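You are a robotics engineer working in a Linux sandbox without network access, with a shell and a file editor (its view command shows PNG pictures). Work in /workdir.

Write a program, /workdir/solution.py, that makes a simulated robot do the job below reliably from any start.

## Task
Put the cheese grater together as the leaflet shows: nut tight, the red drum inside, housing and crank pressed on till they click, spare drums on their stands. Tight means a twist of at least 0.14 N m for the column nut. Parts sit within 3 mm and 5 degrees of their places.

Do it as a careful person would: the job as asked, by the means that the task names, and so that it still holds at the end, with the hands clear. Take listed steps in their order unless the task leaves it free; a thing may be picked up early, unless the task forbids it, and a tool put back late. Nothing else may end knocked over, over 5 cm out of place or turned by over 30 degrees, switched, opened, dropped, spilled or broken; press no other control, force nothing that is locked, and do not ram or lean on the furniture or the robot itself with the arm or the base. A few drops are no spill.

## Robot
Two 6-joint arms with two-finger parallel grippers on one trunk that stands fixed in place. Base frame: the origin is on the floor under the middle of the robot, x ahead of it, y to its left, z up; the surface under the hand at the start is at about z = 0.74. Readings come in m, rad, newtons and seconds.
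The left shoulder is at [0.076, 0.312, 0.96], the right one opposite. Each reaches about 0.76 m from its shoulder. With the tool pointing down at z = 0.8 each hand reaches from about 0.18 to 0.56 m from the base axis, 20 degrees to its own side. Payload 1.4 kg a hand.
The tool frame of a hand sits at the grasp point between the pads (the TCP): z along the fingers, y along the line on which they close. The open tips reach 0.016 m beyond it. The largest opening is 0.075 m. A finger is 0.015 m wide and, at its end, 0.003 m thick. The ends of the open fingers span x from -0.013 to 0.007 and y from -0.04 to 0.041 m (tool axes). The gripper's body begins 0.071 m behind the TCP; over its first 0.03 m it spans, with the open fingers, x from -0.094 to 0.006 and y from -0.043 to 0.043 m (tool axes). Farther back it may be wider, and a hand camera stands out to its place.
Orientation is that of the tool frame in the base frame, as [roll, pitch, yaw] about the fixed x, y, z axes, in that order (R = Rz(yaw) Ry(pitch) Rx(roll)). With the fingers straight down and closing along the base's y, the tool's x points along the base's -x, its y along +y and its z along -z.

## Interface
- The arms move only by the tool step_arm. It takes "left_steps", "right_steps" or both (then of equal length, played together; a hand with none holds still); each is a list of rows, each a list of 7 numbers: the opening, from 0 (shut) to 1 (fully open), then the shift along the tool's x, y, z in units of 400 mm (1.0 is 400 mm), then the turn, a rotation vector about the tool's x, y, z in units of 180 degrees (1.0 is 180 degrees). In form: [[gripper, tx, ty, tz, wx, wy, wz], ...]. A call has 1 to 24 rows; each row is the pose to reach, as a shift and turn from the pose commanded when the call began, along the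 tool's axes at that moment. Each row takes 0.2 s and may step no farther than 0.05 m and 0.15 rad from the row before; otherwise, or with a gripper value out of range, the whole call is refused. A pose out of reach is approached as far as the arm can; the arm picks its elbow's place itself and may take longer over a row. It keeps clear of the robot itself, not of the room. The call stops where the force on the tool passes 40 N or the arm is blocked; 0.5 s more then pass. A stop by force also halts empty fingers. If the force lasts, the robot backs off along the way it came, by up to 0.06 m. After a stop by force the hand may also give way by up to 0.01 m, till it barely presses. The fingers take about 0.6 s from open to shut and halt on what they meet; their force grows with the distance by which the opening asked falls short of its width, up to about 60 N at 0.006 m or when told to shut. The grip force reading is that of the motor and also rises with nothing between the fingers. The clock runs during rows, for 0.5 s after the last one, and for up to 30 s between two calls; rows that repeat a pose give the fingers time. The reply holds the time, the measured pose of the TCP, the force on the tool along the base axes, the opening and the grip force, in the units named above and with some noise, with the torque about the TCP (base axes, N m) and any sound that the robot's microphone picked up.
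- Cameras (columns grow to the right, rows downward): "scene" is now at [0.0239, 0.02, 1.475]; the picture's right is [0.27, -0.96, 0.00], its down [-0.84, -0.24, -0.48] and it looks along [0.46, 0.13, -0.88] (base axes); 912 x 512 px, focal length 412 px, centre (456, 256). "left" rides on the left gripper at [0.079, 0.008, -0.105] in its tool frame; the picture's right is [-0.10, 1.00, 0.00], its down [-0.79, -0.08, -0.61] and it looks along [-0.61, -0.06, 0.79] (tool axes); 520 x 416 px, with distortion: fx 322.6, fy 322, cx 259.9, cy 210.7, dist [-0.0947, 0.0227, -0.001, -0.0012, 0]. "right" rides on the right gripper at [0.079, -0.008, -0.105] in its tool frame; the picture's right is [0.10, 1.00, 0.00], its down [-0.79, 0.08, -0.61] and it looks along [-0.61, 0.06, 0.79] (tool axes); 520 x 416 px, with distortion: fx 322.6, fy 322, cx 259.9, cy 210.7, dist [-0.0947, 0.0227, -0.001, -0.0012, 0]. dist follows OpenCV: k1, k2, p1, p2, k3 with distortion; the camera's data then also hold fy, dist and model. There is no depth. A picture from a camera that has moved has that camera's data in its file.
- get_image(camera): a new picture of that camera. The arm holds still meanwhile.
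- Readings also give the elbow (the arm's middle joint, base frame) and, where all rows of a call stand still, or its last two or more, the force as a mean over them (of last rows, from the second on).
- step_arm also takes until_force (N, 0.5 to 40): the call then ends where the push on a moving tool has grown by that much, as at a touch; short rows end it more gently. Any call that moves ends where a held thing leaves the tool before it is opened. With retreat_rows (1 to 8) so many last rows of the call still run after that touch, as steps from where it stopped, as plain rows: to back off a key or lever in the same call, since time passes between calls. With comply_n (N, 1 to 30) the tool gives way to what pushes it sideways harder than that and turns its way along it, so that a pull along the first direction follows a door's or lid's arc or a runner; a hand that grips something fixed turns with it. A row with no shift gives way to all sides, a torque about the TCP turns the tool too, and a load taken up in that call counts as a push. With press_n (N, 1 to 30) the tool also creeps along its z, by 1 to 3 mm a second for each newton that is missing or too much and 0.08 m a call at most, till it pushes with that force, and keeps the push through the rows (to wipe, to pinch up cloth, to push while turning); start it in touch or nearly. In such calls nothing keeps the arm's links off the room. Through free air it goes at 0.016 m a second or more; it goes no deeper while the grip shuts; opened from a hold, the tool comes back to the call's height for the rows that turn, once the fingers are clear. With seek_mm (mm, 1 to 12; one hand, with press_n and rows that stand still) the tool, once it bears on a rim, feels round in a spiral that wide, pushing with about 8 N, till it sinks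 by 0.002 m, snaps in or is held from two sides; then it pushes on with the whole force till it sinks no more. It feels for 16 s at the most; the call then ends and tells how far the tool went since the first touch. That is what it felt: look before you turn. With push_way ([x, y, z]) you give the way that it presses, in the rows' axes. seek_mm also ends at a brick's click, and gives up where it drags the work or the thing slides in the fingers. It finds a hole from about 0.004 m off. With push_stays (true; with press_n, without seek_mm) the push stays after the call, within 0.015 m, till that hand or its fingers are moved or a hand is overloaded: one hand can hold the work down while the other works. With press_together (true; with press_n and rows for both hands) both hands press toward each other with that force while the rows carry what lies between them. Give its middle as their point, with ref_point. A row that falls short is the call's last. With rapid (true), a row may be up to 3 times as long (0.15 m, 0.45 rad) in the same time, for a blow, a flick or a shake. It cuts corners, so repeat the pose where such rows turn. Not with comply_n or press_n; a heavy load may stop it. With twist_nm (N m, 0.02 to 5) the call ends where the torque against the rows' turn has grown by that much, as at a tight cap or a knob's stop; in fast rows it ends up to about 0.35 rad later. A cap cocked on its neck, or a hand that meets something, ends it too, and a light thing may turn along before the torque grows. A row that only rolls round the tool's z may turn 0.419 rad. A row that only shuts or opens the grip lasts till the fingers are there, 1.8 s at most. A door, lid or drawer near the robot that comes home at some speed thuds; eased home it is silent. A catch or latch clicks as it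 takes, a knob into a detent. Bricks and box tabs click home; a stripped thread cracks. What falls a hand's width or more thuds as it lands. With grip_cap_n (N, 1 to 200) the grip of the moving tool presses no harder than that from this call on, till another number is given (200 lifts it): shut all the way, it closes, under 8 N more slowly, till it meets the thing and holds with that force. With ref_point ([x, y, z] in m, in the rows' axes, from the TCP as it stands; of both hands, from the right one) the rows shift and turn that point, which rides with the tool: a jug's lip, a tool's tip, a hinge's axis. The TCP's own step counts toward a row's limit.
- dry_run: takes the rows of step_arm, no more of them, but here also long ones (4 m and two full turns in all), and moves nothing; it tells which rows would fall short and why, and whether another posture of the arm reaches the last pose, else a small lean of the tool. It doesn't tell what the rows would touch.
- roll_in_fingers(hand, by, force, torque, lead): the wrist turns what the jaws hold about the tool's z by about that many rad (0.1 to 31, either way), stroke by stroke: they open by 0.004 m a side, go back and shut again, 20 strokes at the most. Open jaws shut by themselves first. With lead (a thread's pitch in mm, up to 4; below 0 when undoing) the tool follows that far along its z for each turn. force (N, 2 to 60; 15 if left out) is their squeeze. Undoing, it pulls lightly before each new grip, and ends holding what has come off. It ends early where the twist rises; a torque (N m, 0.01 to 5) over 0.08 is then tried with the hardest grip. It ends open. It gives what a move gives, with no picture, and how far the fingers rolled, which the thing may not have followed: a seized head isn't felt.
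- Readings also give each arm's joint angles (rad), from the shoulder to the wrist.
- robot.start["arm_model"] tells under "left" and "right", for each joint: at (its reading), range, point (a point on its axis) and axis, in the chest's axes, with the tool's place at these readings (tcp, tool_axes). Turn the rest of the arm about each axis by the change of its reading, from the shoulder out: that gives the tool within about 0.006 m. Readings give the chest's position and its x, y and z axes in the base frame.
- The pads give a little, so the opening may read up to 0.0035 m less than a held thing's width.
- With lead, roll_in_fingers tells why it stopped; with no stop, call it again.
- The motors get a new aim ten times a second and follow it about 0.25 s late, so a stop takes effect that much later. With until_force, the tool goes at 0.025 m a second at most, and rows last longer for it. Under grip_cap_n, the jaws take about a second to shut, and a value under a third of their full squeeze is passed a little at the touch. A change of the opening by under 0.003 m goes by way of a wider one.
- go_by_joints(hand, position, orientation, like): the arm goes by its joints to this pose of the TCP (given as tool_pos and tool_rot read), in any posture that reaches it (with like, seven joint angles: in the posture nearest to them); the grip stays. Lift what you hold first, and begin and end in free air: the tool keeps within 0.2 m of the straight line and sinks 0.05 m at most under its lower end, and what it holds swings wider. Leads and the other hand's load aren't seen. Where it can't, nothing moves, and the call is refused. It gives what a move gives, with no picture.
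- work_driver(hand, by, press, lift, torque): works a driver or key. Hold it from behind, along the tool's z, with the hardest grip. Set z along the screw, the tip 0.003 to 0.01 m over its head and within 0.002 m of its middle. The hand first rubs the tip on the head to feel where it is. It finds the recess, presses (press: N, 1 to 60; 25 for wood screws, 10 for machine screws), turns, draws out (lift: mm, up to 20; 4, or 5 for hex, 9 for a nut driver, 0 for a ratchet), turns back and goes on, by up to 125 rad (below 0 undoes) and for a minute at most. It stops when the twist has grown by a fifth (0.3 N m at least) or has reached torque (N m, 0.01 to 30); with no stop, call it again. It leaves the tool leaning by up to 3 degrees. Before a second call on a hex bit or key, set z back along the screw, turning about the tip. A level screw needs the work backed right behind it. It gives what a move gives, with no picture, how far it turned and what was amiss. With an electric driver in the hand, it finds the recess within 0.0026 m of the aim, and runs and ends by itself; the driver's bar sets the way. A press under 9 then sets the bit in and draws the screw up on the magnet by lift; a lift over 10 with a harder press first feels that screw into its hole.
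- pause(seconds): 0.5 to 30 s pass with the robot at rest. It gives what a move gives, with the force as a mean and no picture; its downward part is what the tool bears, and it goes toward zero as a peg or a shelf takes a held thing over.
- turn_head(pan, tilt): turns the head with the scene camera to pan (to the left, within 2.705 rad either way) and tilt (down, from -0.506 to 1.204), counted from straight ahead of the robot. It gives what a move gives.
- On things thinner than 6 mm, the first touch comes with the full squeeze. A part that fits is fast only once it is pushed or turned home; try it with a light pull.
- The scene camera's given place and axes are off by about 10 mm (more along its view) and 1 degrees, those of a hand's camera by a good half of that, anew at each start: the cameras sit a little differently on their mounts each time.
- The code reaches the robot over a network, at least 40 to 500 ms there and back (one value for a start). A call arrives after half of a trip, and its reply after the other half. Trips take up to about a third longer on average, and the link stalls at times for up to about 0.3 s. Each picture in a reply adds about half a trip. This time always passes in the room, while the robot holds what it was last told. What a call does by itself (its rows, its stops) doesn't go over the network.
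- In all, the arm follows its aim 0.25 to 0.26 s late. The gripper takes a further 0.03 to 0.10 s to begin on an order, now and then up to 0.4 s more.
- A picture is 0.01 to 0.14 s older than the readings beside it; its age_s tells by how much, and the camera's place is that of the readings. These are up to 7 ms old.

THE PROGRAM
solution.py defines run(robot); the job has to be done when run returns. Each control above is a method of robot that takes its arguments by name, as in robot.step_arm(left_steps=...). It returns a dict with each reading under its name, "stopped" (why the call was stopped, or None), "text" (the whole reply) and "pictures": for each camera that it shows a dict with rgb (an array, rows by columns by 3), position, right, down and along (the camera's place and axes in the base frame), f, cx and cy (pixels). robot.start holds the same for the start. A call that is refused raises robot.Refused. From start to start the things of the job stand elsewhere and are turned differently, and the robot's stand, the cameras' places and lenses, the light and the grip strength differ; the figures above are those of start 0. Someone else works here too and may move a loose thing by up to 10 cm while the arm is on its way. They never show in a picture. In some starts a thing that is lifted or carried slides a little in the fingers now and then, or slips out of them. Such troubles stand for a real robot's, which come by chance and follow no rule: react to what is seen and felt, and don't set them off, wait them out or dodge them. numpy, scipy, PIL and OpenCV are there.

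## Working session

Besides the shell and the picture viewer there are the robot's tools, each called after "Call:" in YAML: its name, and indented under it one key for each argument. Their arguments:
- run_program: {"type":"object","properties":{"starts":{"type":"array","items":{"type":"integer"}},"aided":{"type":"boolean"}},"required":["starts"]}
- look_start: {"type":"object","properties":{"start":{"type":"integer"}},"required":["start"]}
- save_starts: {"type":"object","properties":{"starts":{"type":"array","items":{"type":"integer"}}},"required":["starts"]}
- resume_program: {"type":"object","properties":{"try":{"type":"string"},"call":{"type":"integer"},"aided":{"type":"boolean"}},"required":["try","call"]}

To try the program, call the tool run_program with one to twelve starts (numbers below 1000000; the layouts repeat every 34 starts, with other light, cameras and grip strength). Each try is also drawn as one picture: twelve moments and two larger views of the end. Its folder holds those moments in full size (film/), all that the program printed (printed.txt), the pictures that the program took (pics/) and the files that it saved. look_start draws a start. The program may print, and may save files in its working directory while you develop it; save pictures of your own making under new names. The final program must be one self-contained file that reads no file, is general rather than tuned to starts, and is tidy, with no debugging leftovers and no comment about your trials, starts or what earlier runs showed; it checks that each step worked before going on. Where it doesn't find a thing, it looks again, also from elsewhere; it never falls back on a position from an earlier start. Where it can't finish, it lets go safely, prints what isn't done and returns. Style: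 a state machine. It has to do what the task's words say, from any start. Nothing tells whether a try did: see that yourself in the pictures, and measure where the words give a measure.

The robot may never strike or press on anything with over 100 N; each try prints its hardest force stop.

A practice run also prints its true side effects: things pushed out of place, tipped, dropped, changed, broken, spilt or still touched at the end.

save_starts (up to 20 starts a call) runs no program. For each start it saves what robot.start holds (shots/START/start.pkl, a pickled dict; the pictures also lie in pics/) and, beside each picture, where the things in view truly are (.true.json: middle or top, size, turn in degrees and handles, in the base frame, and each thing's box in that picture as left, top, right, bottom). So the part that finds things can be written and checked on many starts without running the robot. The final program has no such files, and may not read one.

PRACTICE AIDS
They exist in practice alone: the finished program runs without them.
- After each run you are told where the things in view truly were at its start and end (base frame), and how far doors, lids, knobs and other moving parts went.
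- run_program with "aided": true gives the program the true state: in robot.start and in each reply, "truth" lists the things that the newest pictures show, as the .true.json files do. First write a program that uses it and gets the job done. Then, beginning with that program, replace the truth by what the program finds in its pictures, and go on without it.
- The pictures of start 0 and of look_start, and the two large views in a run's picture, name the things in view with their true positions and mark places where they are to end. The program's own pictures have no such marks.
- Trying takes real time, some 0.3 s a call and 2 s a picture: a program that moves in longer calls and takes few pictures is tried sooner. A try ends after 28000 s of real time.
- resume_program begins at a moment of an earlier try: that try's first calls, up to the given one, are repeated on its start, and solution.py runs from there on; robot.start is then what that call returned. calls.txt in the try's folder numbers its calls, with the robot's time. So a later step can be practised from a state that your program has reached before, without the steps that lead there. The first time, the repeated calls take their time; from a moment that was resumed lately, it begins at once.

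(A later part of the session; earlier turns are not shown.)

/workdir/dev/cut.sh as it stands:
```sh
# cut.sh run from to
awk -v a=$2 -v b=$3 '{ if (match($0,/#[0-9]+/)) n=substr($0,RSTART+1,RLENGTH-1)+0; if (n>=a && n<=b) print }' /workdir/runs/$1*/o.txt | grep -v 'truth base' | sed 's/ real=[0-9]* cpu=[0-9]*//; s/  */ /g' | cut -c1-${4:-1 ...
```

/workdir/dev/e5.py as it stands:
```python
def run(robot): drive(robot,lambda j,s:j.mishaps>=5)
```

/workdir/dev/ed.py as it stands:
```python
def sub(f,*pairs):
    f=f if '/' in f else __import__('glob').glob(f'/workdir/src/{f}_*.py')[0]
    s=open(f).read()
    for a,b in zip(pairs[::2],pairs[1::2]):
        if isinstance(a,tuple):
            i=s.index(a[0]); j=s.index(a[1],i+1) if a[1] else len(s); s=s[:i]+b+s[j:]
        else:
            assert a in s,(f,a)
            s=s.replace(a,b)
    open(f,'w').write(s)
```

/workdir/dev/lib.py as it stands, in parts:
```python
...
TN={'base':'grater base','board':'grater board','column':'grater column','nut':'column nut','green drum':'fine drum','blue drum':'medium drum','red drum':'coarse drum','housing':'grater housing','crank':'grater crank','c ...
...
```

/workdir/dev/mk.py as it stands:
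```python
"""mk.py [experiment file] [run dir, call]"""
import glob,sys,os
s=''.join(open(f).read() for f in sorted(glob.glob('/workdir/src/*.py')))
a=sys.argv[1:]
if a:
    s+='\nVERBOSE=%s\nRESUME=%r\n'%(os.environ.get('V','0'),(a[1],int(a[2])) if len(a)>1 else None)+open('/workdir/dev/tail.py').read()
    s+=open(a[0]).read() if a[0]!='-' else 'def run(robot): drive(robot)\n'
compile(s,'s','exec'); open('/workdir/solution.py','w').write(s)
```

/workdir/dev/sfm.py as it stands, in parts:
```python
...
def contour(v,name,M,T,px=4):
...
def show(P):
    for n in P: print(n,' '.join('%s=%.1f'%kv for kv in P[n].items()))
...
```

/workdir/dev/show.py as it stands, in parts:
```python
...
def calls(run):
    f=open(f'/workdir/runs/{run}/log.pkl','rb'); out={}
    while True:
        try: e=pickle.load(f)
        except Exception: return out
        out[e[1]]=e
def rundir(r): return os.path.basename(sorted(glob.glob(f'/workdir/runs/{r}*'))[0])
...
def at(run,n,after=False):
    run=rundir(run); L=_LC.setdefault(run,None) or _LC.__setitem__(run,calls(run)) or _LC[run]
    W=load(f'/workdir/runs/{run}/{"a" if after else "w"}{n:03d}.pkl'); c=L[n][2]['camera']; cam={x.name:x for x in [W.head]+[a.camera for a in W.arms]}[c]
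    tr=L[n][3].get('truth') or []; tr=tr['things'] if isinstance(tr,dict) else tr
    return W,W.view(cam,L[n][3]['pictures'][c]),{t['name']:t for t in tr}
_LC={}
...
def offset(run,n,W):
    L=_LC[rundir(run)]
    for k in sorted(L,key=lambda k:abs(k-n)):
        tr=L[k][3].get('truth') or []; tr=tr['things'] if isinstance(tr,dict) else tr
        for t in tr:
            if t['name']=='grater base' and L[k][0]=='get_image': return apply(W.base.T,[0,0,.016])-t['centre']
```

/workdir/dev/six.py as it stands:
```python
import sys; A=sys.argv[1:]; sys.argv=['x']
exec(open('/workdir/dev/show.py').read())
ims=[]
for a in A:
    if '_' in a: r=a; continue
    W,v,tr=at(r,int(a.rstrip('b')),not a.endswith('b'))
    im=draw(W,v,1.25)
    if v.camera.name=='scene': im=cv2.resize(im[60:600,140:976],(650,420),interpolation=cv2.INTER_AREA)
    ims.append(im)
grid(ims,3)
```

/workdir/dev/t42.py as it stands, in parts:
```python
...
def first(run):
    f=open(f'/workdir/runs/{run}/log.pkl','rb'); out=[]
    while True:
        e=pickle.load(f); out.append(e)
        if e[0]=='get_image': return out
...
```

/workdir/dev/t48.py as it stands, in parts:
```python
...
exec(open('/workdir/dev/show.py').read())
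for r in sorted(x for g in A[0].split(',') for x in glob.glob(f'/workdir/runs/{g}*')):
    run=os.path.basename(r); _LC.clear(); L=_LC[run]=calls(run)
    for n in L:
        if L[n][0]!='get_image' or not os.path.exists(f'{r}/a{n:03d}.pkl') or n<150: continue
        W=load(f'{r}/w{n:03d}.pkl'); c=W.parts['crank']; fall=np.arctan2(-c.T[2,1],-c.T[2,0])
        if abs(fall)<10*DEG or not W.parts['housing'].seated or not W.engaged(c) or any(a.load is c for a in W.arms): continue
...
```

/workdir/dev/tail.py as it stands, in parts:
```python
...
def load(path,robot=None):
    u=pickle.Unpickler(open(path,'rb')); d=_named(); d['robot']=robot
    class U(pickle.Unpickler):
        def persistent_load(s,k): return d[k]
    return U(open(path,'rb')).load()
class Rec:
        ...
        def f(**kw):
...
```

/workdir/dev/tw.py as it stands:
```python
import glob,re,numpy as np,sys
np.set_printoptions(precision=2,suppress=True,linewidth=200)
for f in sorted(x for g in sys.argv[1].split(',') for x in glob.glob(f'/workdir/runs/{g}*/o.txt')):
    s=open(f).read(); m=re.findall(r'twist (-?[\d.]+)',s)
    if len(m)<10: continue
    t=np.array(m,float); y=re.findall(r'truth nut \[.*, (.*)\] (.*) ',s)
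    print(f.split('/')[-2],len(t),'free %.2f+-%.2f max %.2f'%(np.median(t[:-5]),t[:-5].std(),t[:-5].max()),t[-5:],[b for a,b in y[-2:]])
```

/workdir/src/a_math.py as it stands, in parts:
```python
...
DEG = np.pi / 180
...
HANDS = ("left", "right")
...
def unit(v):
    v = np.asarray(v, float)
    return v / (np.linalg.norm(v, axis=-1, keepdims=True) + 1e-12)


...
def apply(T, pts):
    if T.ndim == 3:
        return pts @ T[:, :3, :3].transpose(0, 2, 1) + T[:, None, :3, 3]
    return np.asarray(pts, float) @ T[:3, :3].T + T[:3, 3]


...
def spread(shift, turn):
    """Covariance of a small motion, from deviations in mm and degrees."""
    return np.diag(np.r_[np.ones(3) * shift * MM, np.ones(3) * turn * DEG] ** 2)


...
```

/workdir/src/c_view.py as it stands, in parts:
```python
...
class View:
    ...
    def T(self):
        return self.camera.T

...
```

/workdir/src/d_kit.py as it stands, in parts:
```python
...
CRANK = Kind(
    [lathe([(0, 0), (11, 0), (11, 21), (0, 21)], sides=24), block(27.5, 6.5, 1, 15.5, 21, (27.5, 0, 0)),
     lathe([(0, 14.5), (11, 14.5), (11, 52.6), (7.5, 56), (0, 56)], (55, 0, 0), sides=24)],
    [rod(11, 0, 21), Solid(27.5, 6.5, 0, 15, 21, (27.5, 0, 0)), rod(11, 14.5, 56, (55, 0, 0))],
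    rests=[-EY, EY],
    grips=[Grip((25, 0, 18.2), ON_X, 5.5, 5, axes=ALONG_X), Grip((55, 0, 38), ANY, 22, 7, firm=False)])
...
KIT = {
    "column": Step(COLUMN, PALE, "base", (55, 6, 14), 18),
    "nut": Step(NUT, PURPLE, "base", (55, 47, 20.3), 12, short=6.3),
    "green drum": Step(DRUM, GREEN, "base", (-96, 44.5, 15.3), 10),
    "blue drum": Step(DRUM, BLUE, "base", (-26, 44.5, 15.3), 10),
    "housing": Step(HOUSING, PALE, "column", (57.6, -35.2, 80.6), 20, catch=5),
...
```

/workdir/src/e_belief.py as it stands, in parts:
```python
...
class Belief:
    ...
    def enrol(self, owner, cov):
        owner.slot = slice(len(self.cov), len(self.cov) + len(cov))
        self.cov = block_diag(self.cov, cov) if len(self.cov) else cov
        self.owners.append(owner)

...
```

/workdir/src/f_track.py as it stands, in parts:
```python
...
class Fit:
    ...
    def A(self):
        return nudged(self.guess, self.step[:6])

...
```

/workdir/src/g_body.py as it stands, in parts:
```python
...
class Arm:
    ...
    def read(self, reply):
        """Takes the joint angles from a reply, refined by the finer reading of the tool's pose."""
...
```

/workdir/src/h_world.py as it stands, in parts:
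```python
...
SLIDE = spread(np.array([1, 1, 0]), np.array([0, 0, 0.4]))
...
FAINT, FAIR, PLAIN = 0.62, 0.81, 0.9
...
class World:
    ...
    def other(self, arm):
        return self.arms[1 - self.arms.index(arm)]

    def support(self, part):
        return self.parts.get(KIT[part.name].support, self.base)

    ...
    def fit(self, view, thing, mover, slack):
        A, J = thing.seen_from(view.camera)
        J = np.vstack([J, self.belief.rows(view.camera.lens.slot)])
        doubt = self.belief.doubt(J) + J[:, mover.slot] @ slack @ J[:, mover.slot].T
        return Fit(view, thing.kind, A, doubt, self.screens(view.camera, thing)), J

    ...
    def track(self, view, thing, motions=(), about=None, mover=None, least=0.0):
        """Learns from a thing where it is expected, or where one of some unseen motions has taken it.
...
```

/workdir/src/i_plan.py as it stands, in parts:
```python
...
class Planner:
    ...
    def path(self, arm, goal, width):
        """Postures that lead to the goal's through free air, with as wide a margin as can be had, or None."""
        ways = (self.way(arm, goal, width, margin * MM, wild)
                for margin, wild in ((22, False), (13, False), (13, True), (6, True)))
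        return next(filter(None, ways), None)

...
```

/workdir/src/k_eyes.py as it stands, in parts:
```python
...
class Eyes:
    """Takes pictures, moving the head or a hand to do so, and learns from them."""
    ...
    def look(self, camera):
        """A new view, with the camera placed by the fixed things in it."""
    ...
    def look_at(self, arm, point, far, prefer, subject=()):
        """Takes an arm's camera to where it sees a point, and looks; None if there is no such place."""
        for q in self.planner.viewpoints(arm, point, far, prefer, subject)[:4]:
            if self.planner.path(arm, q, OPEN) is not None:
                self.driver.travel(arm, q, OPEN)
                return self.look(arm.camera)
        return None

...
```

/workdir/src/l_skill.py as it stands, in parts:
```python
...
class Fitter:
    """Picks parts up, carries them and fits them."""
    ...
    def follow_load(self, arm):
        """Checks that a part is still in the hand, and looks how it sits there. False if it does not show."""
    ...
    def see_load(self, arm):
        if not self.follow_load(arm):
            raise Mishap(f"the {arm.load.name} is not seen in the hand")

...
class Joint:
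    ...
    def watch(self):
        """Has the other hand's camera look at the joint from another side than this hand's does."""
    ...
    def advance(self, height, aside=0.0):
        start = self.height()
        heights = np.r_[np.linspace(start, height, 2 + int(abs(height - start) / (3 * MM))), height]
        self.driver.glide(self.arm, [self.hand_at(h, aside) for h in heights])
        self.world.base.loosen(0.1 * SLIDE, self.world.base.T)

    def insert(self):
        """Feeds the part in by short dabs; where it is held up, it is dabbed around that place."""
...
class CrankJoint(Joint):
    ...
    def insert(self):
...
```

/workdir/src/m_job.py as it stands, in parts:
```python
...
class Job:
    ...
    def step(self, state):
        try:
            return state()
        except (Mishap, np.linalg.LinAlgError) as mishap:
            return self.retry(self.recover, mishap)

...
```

```bash
cd /workdir; for r in 037_start215 036_start200; do echo $r; awk '/ plan pusher/{f=1} / choose pusher/{f=0} f' runs/$r/o.txt | grep -E "plan (l|r)|(housing|chute) (True|False)|> to [1-4]|misfit|Trouble" | sed 's/ real=.*cpu=[0-9]*//; s/  */ /g; s/ d\[[^]]*\]//; s/ w 0.*//' | cut -c1-110 | head -36;  awk '/ verify chute/{f=1} / plan pusher/{f=0} f' runs/$r/o.txt | grep -E "misfit|truth ch"; done; grep -h -B0 "misfit" -A1 runs/03[67]*/o.txt | grep -B1 "truth pusher" | grep misfit | sed 's/.*\[//; s/\]//' | awk '{x+=$1;y+=$2;z+=$3;xx+=$1*$1;yy+=$2*$2;n++} END{print "pusher",x/n,y/n,z/n,sqrt(xx/n-x*x/n/n),sqrt(yy/n-y*y/n/n)}'; for p in chute housing column; do grep -h "misfit" -A1 runs/03[67]*/o.txt | grep -B1 "truth $p" | grep misfit | sed 's/.*\[//; s/\]//' | awk -v p=$p '{x+=$1;y+=$2;z+=$3;xx+=$1*$1;yy+=$2*$2;n++} END{print p,x/n,y/n,z/n,sqrt(xx/n-x*x/n/n),sqrt(yy/n-y*y/n/n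)}'; done
```

```text
037_start215
 plan left tilt 67 at [ 2.3 8.6 77.8]
 > to 48 #383 h 55.6 [ 3.6 -3. 55.6] [-1. -1.1 0.3] F [-1.9, 2.2, 0.8]
 > to 48 #385 h 55.9 [ 2.5 -3.2 55.9] [-0.9 -0.8 0. ] F [0.4, 0.8, 2.9]
 > to 48 #390 h 55.9 [ 4.9 -3.1 55.9] [-0.9 -1.5 0.2] F [1.5, -1.5, 1.4]
 > to 48 #393 h 56.0 [ 4.5 -4.4 56. ] [-1.1 -1.2 0. ] F [2.3, -3.6, 3.8]
 > to 48 #397 h 53.7 [-0.3 -2.3 53.7] [-0.9 -0.5 -0.1] F [0.0, -1.4, 1.5]
 > to 42 #398 h 54.7 [ 4.5 -2.9 54.7] [-1.2 -1.7 0.2] F [0.0, -0.2, 2.6]
 > to 42 #400 h 55.6 [ 4.8 -5.9 55.6] [-1.7 -1.6 -0.2] F [1.1, -0.6, 3.8]
 > to 42 #405 h 55.5 [ 6.4 -6. 55.5] [-2.1 -2.1 0.3] F [1.2, -1.3, 2.3]
 > to 42 #407 h 55.3 [ 5.5 -5.8 55.3] [-1.8 -1.6 0.2] F [0.4, -0.2, 1.9]
 > to 42 #410 h 55.2 [ 3.5 -2.6 55.2] [-1.3 -1.5 0.4] F [0.5, -1.0, 3.0]
 > to 42 #412 h 55.4 [ 5.9 -4.1 55.4] [-1.6 -1.7 0. ] F [0.3, -0.1, 3.3]
 > to 42 #415 h 55.6 [ 4.9 -6.4 55.6] [-1.9 -1.8 0.5] F [1.5, -1.2, 2.6]
 > to 42 #417 h 55.3 [ 5.5 -2.4 55.3] [-1.6 -1.9 0.5] F [1.5, -1.2, 3.2]
 > to 42 #422 h 55.4 [ 6.8 -5.6 55.4] [-1.8 -1.7 0.2] F [0.3, -1.3, 2.3]
 > to 42 #424 h 54.8 [ 2.1 -4.5 54.8] [-1.4 -1.5 0.3] F [-0.2, -1.1, 3.5]
 > to 42 #427 h 55.2 [ 6.6 -2. 55.2] [-1.7 -1.8 0.7] F [0.9, -1.5, 3.4]
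 > to 42 #429 h 55.5 [ 5.1 -6.7 55.5] [-1.8 -1.6 0.2] F [0.2, -0.1, 2.8]
 > to 42 #432 h 52.9 [ 0.4 -2.8 52.9] [-1.3 -1. 0.3] F [0.7, -0.7, 3.5]
 > to 42 #434 h 55.3 [ 8. -3.7 55.3] [-1.6 -1.9 0.3] F [1.0, -1.5, 3.2]
 > to 42 #439 h 55.4 [ 2.9 -7.7 55.4] [-1.8 -1.5 -0.1] F [1.0, -0.2, 2.1]
 > to 42 #441 h 55.1 [ 4.6 -1.4 55.1] [-1.6 -1.6 0.3] F [0.2, 0.0, 1.8]
 > to 42 #444 h 55.5 [ 6.7 -7.2 55.5] [-2.1 -1.6 0.4] F [1.2, -1.3, 2.0]
 > to 42 #446 h 55.3 [ 3.1 -6.1 55.3] [-2. -1.8 0.1] F [0.5, -1.5, 2.8]
 > to 42 #449 h 55.3 [ 6. -1.4 55.3] [-1.7 -1.3 0.3] F [-0.6, 0.2, 1.9]
PRINT Trouble: the pusher does not go in.
 plan right tilt 70 at [-4.5 7.7 77.8]
 > to 48 #481 h 54.2 [ 2.1 1.4 54.2] [ 0.3 -0.8 0. ] F [-0.1, -1.2, 2.4]
 > to 42 #482 h 54.1 [ 4.5 1.4 54.1] [ 0.7 -1.6 -0.1] F [0.4, -0.1, 2.4]
 > to 42 #484 h 53.6 [ 4.2 3. 53.6] [ 0.8 -1.9 0.4] F [-1.2, -0.1, 3.1]
 > to 42 #490 h 53.3 [ 3.5 1.7 53.3] [ 0.5 -1.3 -0.1] F [-1.0, -1.0, 3.4]
 > to 42 #492 h 45.9 [ 2.1 -1.5 45.9] [ 0.1 -0.6 -0.2] F [-0.8, -0.4, 1.0]
 > to 34 #493 h 34.1 [ 0.3 -0.4 34.1] [-0.2 -0.2 -0.3] F [1.0, -0.3, 0.6]
 > to 22 #494 h 25.4 [ 0.7 -1.4 25.4] [-0.1 -0.1 -0.3] F [-0.2, 0.1, 0.8]
 > to 13 #495 h 15.4 [ 0.3 0. 15.4] [-0.1 -0.1 -0.2] F [0.0, -0.3, 1.0]
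 > to 3 #496 h 11.9 [ 2.1 -1.1 11.9] [ 0.3 -0.8 -0.2] F [-2.5, -0.8, 2.9]
   misfit 1.3 mm 0.7 deg in base [ 54.1 -35.2 167.6]
   truth chute [0.515, -0.093, 0.946] 90.0 0
036_start200
 plan left tilt 32 at [-4.5 -7.7 77.8]
 > to 48 #304 h 56.3 [ 2.9 -2.3 56.3] [-0.8 -1.2 0.1] F [-1.4, 1.9, 2.2]
 > to 48 #308 h 55.8 [ 2.1 -2.9 55.8] [-1. -1.2 -0.1] F [-1.4, 1.1, 1.7]
 > to 48 #314 h 55.1 [ 3.1 -2.9 55.1] [-1. -1.1 0. ] F [-1.2, 1.7, 2.0]
 > to 48 #316 h 55.4 [ 3. -3.1 55.4] [-0.8 -1. 0. ] F [-0.8, 1.4, 2.0]
 > to 48 #320 h 53.0 [-0.1 -0.9 53. ] [-0.3 -0.6 -0.1] F [-1.0, 1.0, 0.9]
 > to 41 #321 h 52.5 [ 4.9 -1.1 52.5] [-1. -1.5 0.5] F [-1.0, 0.3, 2.1]
 > to 41 #323 h 55.7 [ 5.9 -3.9 55.7] [-1.5 -1.9 0.1] F [-0.9, 0.1, 3.4]
 > to 41 #328 h 55.5 [ 5.1 -4.3 55.5] [-1.8 -1.9 0.2] F [0.3, 1.1, 3.3]
 > to 41 #330 h 44.9 [ 2.1 -2.3 44.9] [-0.5 -0.3 0.2] F [0.0, 0.6, 0.8]
 > to 33 #331 h 36.3 [ 1.3 -0.7 36.3] [-0.2 -0.5 -0.1] F [-0.4, 0.9, 2.2]
 > to 24 #332 h 27.9 [ 0.7 -1. 27.9] [-0.2 -0.3 0. ] F [-0.7, 0.0, 1.7]
 > to 16 #333 h 19.5 [ 0.2 -0.9 19.5] [-0.2 -0.3 -0. ] F [0.8, 0.0, 1.1]
 misfit 1.6 mm 1.4 deg in base [ 56.5 -33.7 162.7]
   misfit 0.9 mm 0.4 deg in base [ 55.  -34.5 167.8]
   truth chute [0.417, 0.058, 0.946] -90.0 0
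pusher 54.6565 -34.3957 162.113 1.02907 0.913416
chute 54.42 -34.755 167.455 0.624179 0.676369
housing 56.6158 -34.4105 81.7158 1.03734 0.751066
column 55.1105 6.07895 14.6368 0.355253 0.379167
```

```bash
cd /workdir; python3 dev/mk.py -; cat > dev/rel.py <<'EOF'
"""rel.py run from to part other...: estimate minus truth after each look"""
import sys; A=sys.argv[1:]; sys.argv=['x']
exec(open('/workdir/dev/show.py').read())
run=rundir(A[0])
for n in range(int(A[1]),int(A[2])+1):
    if not os.path.exists(f'/workdir/runs/{run}/a{n:03d}.pkl'): continue
    W,v,tr=at(run,n,True); o=''
    for p in A[3:]:
        t=W.parts[p]; e=tr.get(TN[p]); f=W.fit(v,t,t,0*SLIDE)[0]
        if e: o+=' | %s %s y%.1f t%.1f/%d q%.2f n%d'%(p[:3],(t.middle-e['centre'])*1e3,(np.arctan2(t.T[1,0],t.T[0,0])/DEG-e['yaw']+45)%90-45,np.arccos(t.T[2,2])/DEG,e['tilt'],f.quality,f.contour.count)
    print(n,v.camera.name[0],o)
EOF
python3 dev/rel.py 037_start215 364 452 pusher chute housing | sed 's/  */ /g'
```

```text
365 r | pus [-1.8 -3.5 1.7] y0.4 t0.2/0 q0.00 n0 | chu [-2.8 -2.2 0.9] y-0.2 t0.3/0 q0.58 n332 | hou [-2.3 -2.4 1.1] y-0.1 t0.5/0 q0.52 n297
366 s | pus [-1.8 -3.5 1.7] y0.4 t0.2/0 q0.74 n103 | chu [-1.7 -2.4 1.4] y-0.2 t0.5/0 q0.61 n70 | hou [-2.2 -2.2 1.2] y-0.2 t0.5/0 q0.68 n107
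367 s | pus [-1.9 -3.5 1.7] y0.4 t0.2/0 q0.73 n103 | chu [-2. -3.4 1.3] y-0.3 t0.6/0 q0.60 n69 | hou [-2.2 -2.3 1.2] y-0.2 t0.5/0 q0.69 n107
370 l | pus [-1.7 -2.1 2.2] y-1.7 t2.9/0 q0.62 n327 | chu [-1.9 -3.4 1.3] y-0.3 t0.6/0 q0.00 n6 | hou [-2.1 -2.3 1.2] y-0.3 t0.5/0 q0.53 n62
372 l | pus [-2.1 -1.9 1.6] y1.1 t1.5/0 q0.63 n302 | chu [-1.6 -3.5 0.6] y-0.4 t0.6/0 q0.61 n41 | hou [-1.9 -2.3 1.1] y-0.3 t0.5/0 q0.67 n88
376 l | pus [-4. 0.7 -0.4] y-1.0 t0.6/0 q0.70 n297 | chu [-1.5 -3.4 0.4] y-0.5 t0.9/0 q0.67 n70 | hou [-1.9 -2.2 1.1] y-0.3 t0.5/0 q0.64 n103
378 l | pus [-7.4 -2. -1.9] y-1.2 t1.2/1 q0.68 n297 | chu [-1.5 -3.4 0.4] y-0.5 t0.9/0 q0.00 n0 | hou [-1.9 -2.2 1.1] y-0.3 t0.5/0 q0.00 n0
382 l | pus [-6.5 -1.9 -1.9] y-1.5 t0.5/1 q0.68 n297 | chu [-1.5 -3.4 0.4] y-0.5 t0.9/0 q0.00 n0 | hou [-1.9 -2.2 1.1] y-0.3 t0.5/0 q0.00 n0
387 l | pus [-6.3 0.4 -1.6] y-1.7 t1.0/0 q0.68 n297 | chu [-1.5 -3.4 0.4] y-0.5 t0.9/0 q0.00 n0 | hou [-1.9 -1.2 1.1] y-0.3 t0.5/0 q0.00 n0
389 r | pus [-6.1 0. -1.2] y-1.8 t0.9/0 q0.39 n237 | chu [-2.1 -3.5 0.3] y-0.3 t0.3/0 q0.69 n191 | hou [-2.3 -1. 1.1] y-0.4 t0.5/0 q0.65 n278
396 l | pus [-6.3 -1. -1. ] y-1.6 t0.3/0 q0.69 n297 | chu [-2.1 -2.5 0.3] y-0.3 t0.3/0 q0.00 n0 | hou [-2.3 -1. 1.1] y-0.4 t0.5/0 q0.00 n0
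402 l | pus [-6. -0.5 -2.1] y-1.7 t0.9/0 q0.70 n297 | chu [-2.1 -2.5 0.3] y-0.3 t0.3/0 q0.71 n13 | hou [-2.3 -1. 1.1] y-0.4 t0.5/0 q0.00 n0
404 r | pus [-5.9 0.3 -2.1] y-1.3 t0.6/0 q0.44 n196 | chu [-1.6 -2.5 0.4] y-0.1 t0.2/0 q0.73 n203 | hou [-1.9 -0.7 1.1] y-0.4 t0.5/0 q0.65 n313
409 l | pus [-6.4 -0.2 -1. ] y-1.6 t0.7/0 q0.69 n297 | chu [-1.6 -2.5 0.4] y-0.1 t0.2/0 q0.60 n21 | hou [-1.9 -0.7 1.1] y-0.4 t0.5/0 q0.00 n0
414 l | pus [-7.1 -1.5 -2.6] y-1.6 t0.7/0 q0.69 n297 | chu [-1.6 -2.5 0.4] y-0.1 t0.2/0 q0.00 n1 | hou [-1.9 -0.7 1.1] y-0.4 t0.5/0 q0.00 n0
419 l | pus [-5.4 0. -2.2] y-1.2 t0.4/0 q0.70 n297 | chu [-1.6 -2.5 0.4] y-0.1 t0.2/0 q0.00 n8 | hou [-1.9 -0.7 1.1] y-0.4 t0.5/0 q0.00 n0
421 r | pus [-5.3 0. -2. ] y-1.2 t0.4/0 q0.35 n300 | chu [-1.8 -1.9 0.4] y-0.1 t0.2/0 q0.63 n220 | hou [-2.2 -0.1 1.1] y-0.4 t0.5/0 q0.62 n247
426 l | pus [-5.5 0.7 -1.9] y-1.6 t1.0/1 q0.69 n296 | chu [-1.8 -1.9 0.4] y-0.1 t0.2/0 q0.58 n32 | hou [-2.2 -0.1 1.1] y-0.4 t0.5/0 q0.00 n0
431 l | pus [-7.6 -1.7 -1.1] y-1.5 t0.5/0 q0.70 n296 | chu [-1.8 -1.9 0.4] y-0.1 t0.2/0 q0.64 n30 | hou [-2.2 -0.1 1.1] y-0.4 t0.5/0 q0.00 n0
436 l | pus [-7.3 -1.6 -1.6] y-1.6 t0.8/1 q0.71 n296 | chu [-1.8 -1.9 0.4] y-0.1 t0.2/0 q0.00 n4 | hou [-2.2 -0.1 1.1] y-0.4 t0.5/0 q0.00 n0
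438 r | pus [-7.4 -1.7 -1.3] y-1.4 t0.8/1 q0.40 n175 | chu [-1.4 -3.9 0.5] y-0.3 t0.2/0 q0.69 n152 | hou [-1.7 -2. 1.1] y-0.6 t0.5/0 q0.68 n218
443 l | pus [-6.3 -0.5 -1.4] y-1.8 t0.6/0 q0.71 n295 | chu [-1.4 -3.9 0.5] y-0.3 t0.2/0 q0.00 n2 | hou [-1.7 -2. 1.1] y-0.6 t0.5/0 q0.00 n0
448 l | pus [-5. 0.5 -2.3] y-1.9 t0.5/0 q0.71 n295 | chu [-1.4 -3.9 0.5] y-0.3 t0.2/0 q0.67 n11 | hou [-1.7 -2. 1.1] y-0.6 t0.5/0 q0.00 n0
```

```bash
cd /workdir; sed -n 120,167p src/e_belief.py; python3 dev/six.py 037_start215 382 389
```

```text
        doubts = np.r_[self.ZERO, self.SAG_DOUBT, self.PLAY_DOUBT, self.WOBBLE]
        belief.enrol(self, block_diag(spread(8, 0.6), np.diag(doubts ** 2)))
        self.parent, self.local = None, self.place(q)

    @property
    def stand(self):
        return self.foot @ pose(-self.chain.points[0])

    def factors(self, q):
        """What the terms of each joint's error are multiplied by: 1, gravity's torque, its sign, 1."""
        links = self.chain.links(q)
        joints = np.array([apply(T, p) for T, p in zip(links, self.chain.points)])
        axes = np.array([T[:3, :3] @ a for T, a in zip(links, self.chain.axes)])
        hand = apply(links[5] @ self.chain.home, [-0.04, 0, -0.11])
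        torque = np.zeros(6)
        for weight, at, borne_by in ((12, joints[2], 2), (9, joints[3], 3), (5, joints[4], 4), (10, hand, 6)):
            lever = at - joints
            torque[:borne_by] += weight * (axes[:, 1] * lever[:, 0] - axes[:, 0] * lever[:, 1])[:borne_by]
        return np.array([np.ones(6), torque, np.tanh(torque / 0.05), np.ones(6)])

    def bend(self, q):
        return (self.terms * self.factors(q)).sum(0)

    def place(self, q):
        return self.stand @ self.chain.forward(q + self.bend(q))

    def joints_for(self, T):
        """The readings at which the hand truly stands at T."""
        bent = self.chain.inverse(inv(self.stand) @ T)[0][0]
        return bent - self.bend(bent - self.bend(bent))

    def correct(self, step):
        self.foot = nudged(self.foot, step[:6])
        self.terms = self.terms + step[6:].reshape(4, 6)
        self.local = self.place(self.q)

    def slopes(self):
        J = both(self.foot) @ self.chain.jacobian(self.q + self.bend(self.q))
        own = np.hstack([carry(self.T[:3, 3] - self.foot[:3, 3])] + [J * f for f in self.factors(self.q)])
        return own @ self.belief.rows(self.slot)

    def follow(self, q):
        """Takes new readings; what was learnt of the unsteady part fades as the joints move."""
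        keep = np.exp(-norm(q - self.q) / 0.5) * (1 - 0.3 * np.tanh(np.abs(q - self.q) / 0.01))
        slot = slice(self.slot.stop - 6, self.slot.stop)
        self.belief.redefine(slot, keep[:, None] * self.belief.rows(slot), np.diag((1 - keep ** 2) * self.WOBBLE ** 2))
        self.terms[3] *= keep
        self.q, self.local = q, self.place(q)
```

View /workdir/v/a.png

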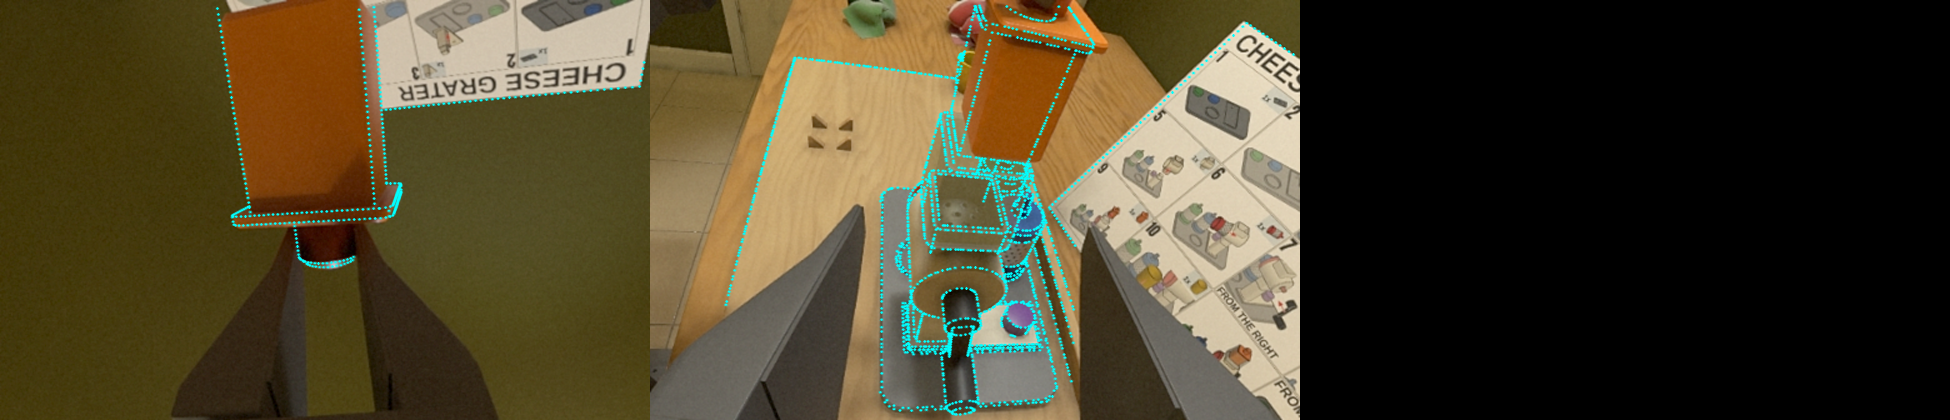

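```bash
cd /workdir; cat > /tmp/e.py <<'EOF'
import sys; sys.path.insert(0,'/workdir/dev')
from ed import sub
sub('e','''        doubts = np.r_[self.ZERO, self.SAG_DOUBT, self.PLAY_DOUBT, self.WOBBLE]
        belief.enrol(self, block_diag(spread(8, 0.6), np.diag(doubts ** 2)))
''','''        belief.enrol(self, self.DOUBT)
''','''    WOBBLE = np.array([1.0, 0.7, 0.7, 1.5, 2.0, 2.0]) * 1e-3
''','''    WOBBLE = np.array([1.0, 0.7, 0.7, 1.5, 2.0, 2.0]) * 1e-3
    DOUBT = block_diag(spread(8, 0.6), np.diag(np.r_[ZERO, SAG_DOUBT, PLAY_DOUBT, WOBBLE] ** 2))
''','''    def follow(self, q):''','''    def distrust(self, share):
        """Brings back a share of the doubt that there was at first."""
        self.belief.cov[self.slot, self.slot] += share ** 2 * self.DOUBT

    def follow(self, q):''')
sub('l','''            if misses % 2 == 0 and (misses or level == step.stroke):
                self.fitter.see_load(self.arm)
            if misses % 6 == 2:
                self.watch()
''','''            if misses % 6 == 2:
                self.watch()
            elif misses % 2 == 0 and (misses or level == step.stroke):
                self.fitter.see_load(self.arm)
''','''        """Has the other hand's camera look at the joint from another side than this hand's does."""
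''','''        """Learns anew where the hand is, from its own camera and from the other hand's on another side."""
        self.arm.tool.distrust(0.12)
        self.fitter.see_load(self.arm)
''')
EOF
python3 /tmp/e.py; python3 dev/mk.py -; cat > dev/t51.py <<'EOF'
"""watch views: with and without distrust"""
import sys; A=sys.argv[1:]; sys.argv=['x']
exec(open('/workdir/dev/show.py').read())
class One:
    def __init__(s,r): s.r=r
    def get_image(s,camera): return s.r
for r in sorted(x for g in A[0].split(',') for x in glob.glob(f'/workdir/runs/{g}*')):
    run=os.path.basename(r); _LC.clear(); L=_LC[run]=calls(run); last=None
    for n in L:
        if L[n][0]!='get_image' or L[n][2]['camera']=='scene' or not os.path.exists(f'{r}/a{n:03d}.pkl'): continue
        W=load(f'{r}/w{n:03d}.pkl'); i=HANDS.index(L[n][2]['camera']); m,last=last,n; p=W.arms[1-i].load
        if p is None or p.kind is CRANK or L[m][2]['camera']==L[n][2]['camera']: continue
        tr={t['name']:t for k in (m,n) for t in L[k][3]['truth']}; o=''
        ref=next((k for k in (KIT[p.name].support,'column','base') if TN[k] in tr and k!=p.name),None)
        if not ref or TN[p.name] not in tr: continue
        for share in (0,.07,.12,.2):
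            W=load(f'{r}/w{m:03d}.pkl'); arm=W.arms[1-i]; p=arm.load; arm.tool.distrust(share)
            E=Eyes(One(L[m][3]),W,None,None); E.follow_base=W.track_base; Fitter(W,None,None,E).follow_load(arm)
            for k in range(m+1,n):
                if L[k][0]!='get_image':
                    for a in W.arms: a.read(L[k][3])
            E.robot=One(L[n][3]); s=W.track(E.look(W.arms[i].camera),p); t=W.parts.get(ref)
            e=(p.middle-tr[TN[p.name]]['centre'])-((t.middle if t else apply(W.base.T,[0,0,.016]))-tr[TN[ref]]['centre']); o+=' | %s %s'%(str(s)[0],e*1e3)
        print(run[:3]+run[9:],n,p.name[:3],o)
EOF
OMP_NUM_THREADS=1 timeout 550 python3 dev/t51.py 035,036,037 2>&1 | sed 's/  */ /g' | tail -40
```

```text
035102 405 chu | T [ 0.5 -0.1 -1.1] | T [ 0.5 -0.1 -1.1] | T [ 0.5 -0. -1.1] | T [ 0.4 0. -1.1]
035104 69 nut | T [-0.1 0.1 0.4] | T [-0.1 0.1 0.4] | T [-0.1 0.1 0.4] | T [-0.1 0.1 0.4]
035104 92 nut | T [-0.2 0.7 -0.2] | T [-0.2 0.7 -0.2] | T [-0.2 0.7 -0.2] | T [-0.2 0.7 -0.2]
035104 492 chu | T [-0.3 -0.1 0.2] | T [-0.4 -0. 0.2] | T [-0.4 0. 0.2] | T [-0. -0.1 0.5]
035104 525 pus | T [ 1.6 0.3 -0.8] | T [ 1.6 0.4 -0.8] | T [ 1.6 0.4 -0.8] | T [ 1.6 0.4 -0.7]
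035104 542 pus | T [ 0.2 -2.5 -0.4] | T [ 0.1 -2.9 -0.3] | T [ 0.1 -3.2 -0.2] | T [ 0. -3.5 -0.1]
03577 81 nut | T [-0.2 0.3 0.2] | T [-0.2 0.3 0.2] | T [-0.2 0.4 0.2] | T [-0.2 0.4 0.2]
03581 49 col | T [ 0.3 0.2 -0.1] | T [ 0.3 0.3 -0.1] | T [ 0.2 0.3 -0.1] | T [ 0.1 0.4 -0.1]
036200 48 col | T [0.6 1.4 0.3] | T [0.6 1.2 0.3] | T [0.6 1.3 0.4] | T [0.6 1.3 0.4]
036200 313 pus | T [-0.1 0.7 -0.9] | T [-0.1 0.8 -1. ] | T [-0.1 0.8 -1. ] | T [-0.1 0.8 -0.9]
036200 327 pus | T [-0.7 1.8 -0.6] | T [-0.7 2.5 -0.6] | T [-0.7 3. -0.6] | T [-0.7 3.4 -0.6]
036201 66 nut | T [ 0.3 0.6 -0.9] | T [ 0.2 0.6 -1. ] | T [ 0.2 0.6 -1. ] | T [ 0.2 0.6 -1. ]
036206 69 nut | T [ 0.6 0.8 -0.2] | T [ 0.6 0.8 -0.3] | T [ 0.6 0.8 -0.3] | T [ 0.7 0.8 -0.3]
036206 91 nut | T [ 0.4 1.2 -0.1] | T [ 0.4 1.2 -0. ] | T [0.4 1.1 0. ] | T [0.4 1.1 0.1]
037210 50 col | T [ 1.1 -0.4 -0.5] | T [ 1.1 -0.4 -0.7] | T [ 1.1 -0.4 -0.8] | T [ 1. -0.4 -0.8]
037215 67 nut | T [0.4 0.1 1. ] | T [0.4 0.1 1.1] | T [0.3 0.1 1.1] | T [0.3 0.1 1.1]
037215 214 gre | T [0.8 0.1 0.7] | T [0.8 0.1 0.6] | T [0.8 0.2 0.5] | T [0.8 0.2 0.5]
037215 389 pus | F [-3.9 1. -2.3] | F [-3.9 1. -2.3] | T [0.8 0. 0.1] | T [0.9 0.1 0. ]
037215 404 pus | T [-4. 0.9 -3.3] | F [-3.9 -0.1 -3.1] | T [ 0.6 0.1 -2.6] | T [ 0.6 -0.1 -2.4]
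037215 421 pus | F [-3.1 0.1 -3.1] | T [ 1.5 -0.5 -0.5] | T [ 1.6 -0.5 -0.5] | T [ 1.7 -0.5 -0.5]
037215 438 pus | F [-5.7 0.3 -2.5] | F [-5.7 0.3 -2.5] | T [ 0.8 -0.1 -1. ] | T [ 0.9 -0.4 -0.7]
037215 489 pus | T [ 0.6 -3.8 -2.2] | T [ 0.6 -4. -2.2] | T [ 0.5 -4.2 -2.2] | T [ 0.5 -4.4 -2.2]
037217 68 nut | T [ 1. 0.6 -0. ] | T [ 1. 0.6 -0.1] | T [ 1. 0.6 -0.1] | T [ 1. 0.7 -0. ]
```

```bash
cd /workdir; cat > /tmp/e.py <<'EOF'
import sys; sys.path.insert(0,'/workdir/dev')
from ed import sub
sub('l',('    def watch(self):','    def advance('),'''    def watch(self):
        """Learns anew where the hand is: from its own camera, the head's, and the other hand's on another side."""
        world, eyes = self.world, self.fitter.eyes
        self.arm.tool.distrust(0.13)
        self.fitter.see_load(self.arm)
        world.track(eyes.look(world.head), self.part, least=FAIR)
        point = (self.support.T @ self.goal)[:3, 3] - self.step.stroke * self.way
        own = unit(np.cross(point - self.arm.camera.T[:3, 3], self.way))
        fingers = self.arm.tool.T[:3, 2]
        view = eyes.look_at(world.other(self.arm), point, 0.2,
                            lambda sight: 5 * np.abs(np.abs(sight @ own) - 0.8) + 2 * sight @ fingers,
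                            [self.support, self.part])
        if view is not None:
            world.track(view, self.part, least=FAIR)

''')
EOF
python3 /tmp/e.py; bash dev/cut.sh 037_start218 205 232 | grep -E "red drum (T|F)|misfit|truth red|==|> " | sed 's/ real=.*cpu=[0-9]*//'; python3 dev/tw.py 037; grep -E "^==.*pusher" runs/037_start215/o.txt | head -5
```

```text
 red drum True q0.77 n315 s0 d[-0. -0. -0. 0.1 -0.1 -0.1] err [-4.8 -6.3 0.6] tilt 89.8/90
 > to 54 #207 h 54.4 [ 0.9 54.4 0.2] [-0. 0. -0.1] F [-3.5, 2.7, -1.0] w 0.0569
 > to 42 #208 h 42.8 [ 0.4 42.8 -0.1] [ 0. 0.1 -0.1] F [-2.3, 2.7, -0.2] w 0.0569
 > to 31 #209 h 31.0 [ 0.9 31. -1. ] [ 0.1 0.1 -0.1] F [3.2, -1.1, 1.6] w 0.0569
 > to 19 #210 h 19.8 [ 0.2 19.8 -1.3] [-0. -0.3 -0. ] F [-3.1, 2.5, -0.8] w 0.0569
 > to 8 #211 h 7.6 [-0.4 7.6 0.8] [ 0.1 0.1 -0.2] F [-2.2, 2.8, -1.9] w 0.0569
== #213 t=601 push_home red drum
 red drum True q0.81 n201 s3 d[ 0.5 -1.5 0.6 0.7 -0.1 -1.1] err [-4.3 -6.1 0.2] tilt 90.0/90
== #218 t=610 verify red drum
 red drum True q0.81 n209 s6 d[-0.2 -1.7 -1.6 0.7 -0.5 -0.4] err [-4.3 -5.2 0.4] tilt 89.8/90
 misfit 2.7 mm 0.6 deg in base [ 8.4 -34.2 131.2]
 truth red drum [0.413, -0.044, 0.883] -150.0 90
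 red drum True q0.65 n211 s10 d[-0.6 -0.7 -0.8 0.5 -0.9 -0.3] err [-4.4 -4.2 0.3] tilt 90.3/90
 misfit 3.9 mm 0.8 deg in base [ 7.3 -34.3 131.5]
 truth red drum [0.413, -0.044, 0.883] -150.0 90
 red drum True q0.82 n242 s6 d[-0.1 -0.2 1.2 -0.2 0. -1. ] err [-4.5 -4.4 0.4] tilt 90.2/90
 misfit 3.7 mm 0.7 deg in base [ 7.5 -34.3 131.5]
 truth red drum [0.413, -0.044, 0.883] -150.0 90
== #223 t=623 push_home red drum
 red drum True q0.78 n186 s4 d[ 0. -0.2 0.6 -0.1 -0.2 -0.4] err [-4.6 -4.7 0.4] tilt 90.1/90
== #228 t=636 verify red drum
 red drum True q0.87 n179 s4 d[-0.4 -0.8 1.2 -0. 0.2 -0.1] err [-4.8 -5.6 1. ] tilt 89.5/89
 misfit 1.0 mm 0.2 deg in base [ 11.5 -34.7 131.6]
 truth red drum [0.413, -0.047, 0.883] -99.0 89
== #229 t=636 choose red drum
== #230 t=636 inspect crank
037_start209 24 free 0.06+-0.02 max 0.12 [0.03 0.43 0.44 0.24 0.4 ] ['-160.0', '169.0']
037_start210 24 free 0.05+-0.03 max 0.15 [0.07 0.29 0.37 0.4  0.47] ['-97.0', '-104.0']
037_start211 34 free 0.08+-0.03 max 0.12 [0.04 0.36 0.21 0.25 0.37] ['140.0', '130.0']
037_start212 24 free 0.07+-0.02 max 0.10 [0.02 0.34 0.41 0.36 0.42] ['30.0', '26.0']
037_start213 148 free 0.06+-0.03 max 0.12 [0.09 0.22 0.46 0.22 0.29] ['20.0', '16.0']
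037_start214 24 free 0.07+-0.02 max 0.10 [0.07 0.25 0.4  0.32 0.24] ['-77.0', '-86.0']
037_start215 46 free 0.06+-0.03 max 0.12 [0.2  0.43 0.37 0.34 0.38] ['-47.0', '-48.0']
037_start216 43 free 0.07+-0.03 max 0.14 [0.19 0.39 0.35 0.18 0.36] ['80.0', '79.0']
037_start217 88 free 0.07+-0.03 max 0.14 [0.19 0.33 0.33 0.31 0.35] ['83.0', '81.0']
037_start218 25 free 0.08+-0.03 max 0.12 [0.14 0.33 0.41 0.38 0.4 ] ['-80.0', '-81.0']
== #367 t=887 real=1165 mem=192,cpu=139 inspect pusher
== #370 t=897 real=1172 mem=192,cpu=142 plan pusher
== #370 t=897 real=1172 mem=192,cpu=142 pick pusher
== #374 t=907 real=1179 mem=192,cpu=142 carry pusher
== #378 t=915 real=1189 mem=192,cpu=145 fit pusher
```

```bash
cd /workdir; python3 dev/mk.py -; OMP_NUM_THREADS=1 timeout 500 python3 dev/fake.py '[20]' 2>&1 | tail -3; python3 dev/mk.py dev/e5.py
```

```text
20 t=496 calls 261 cpu 14 [] ['PRINT The grater is assembled.']
```

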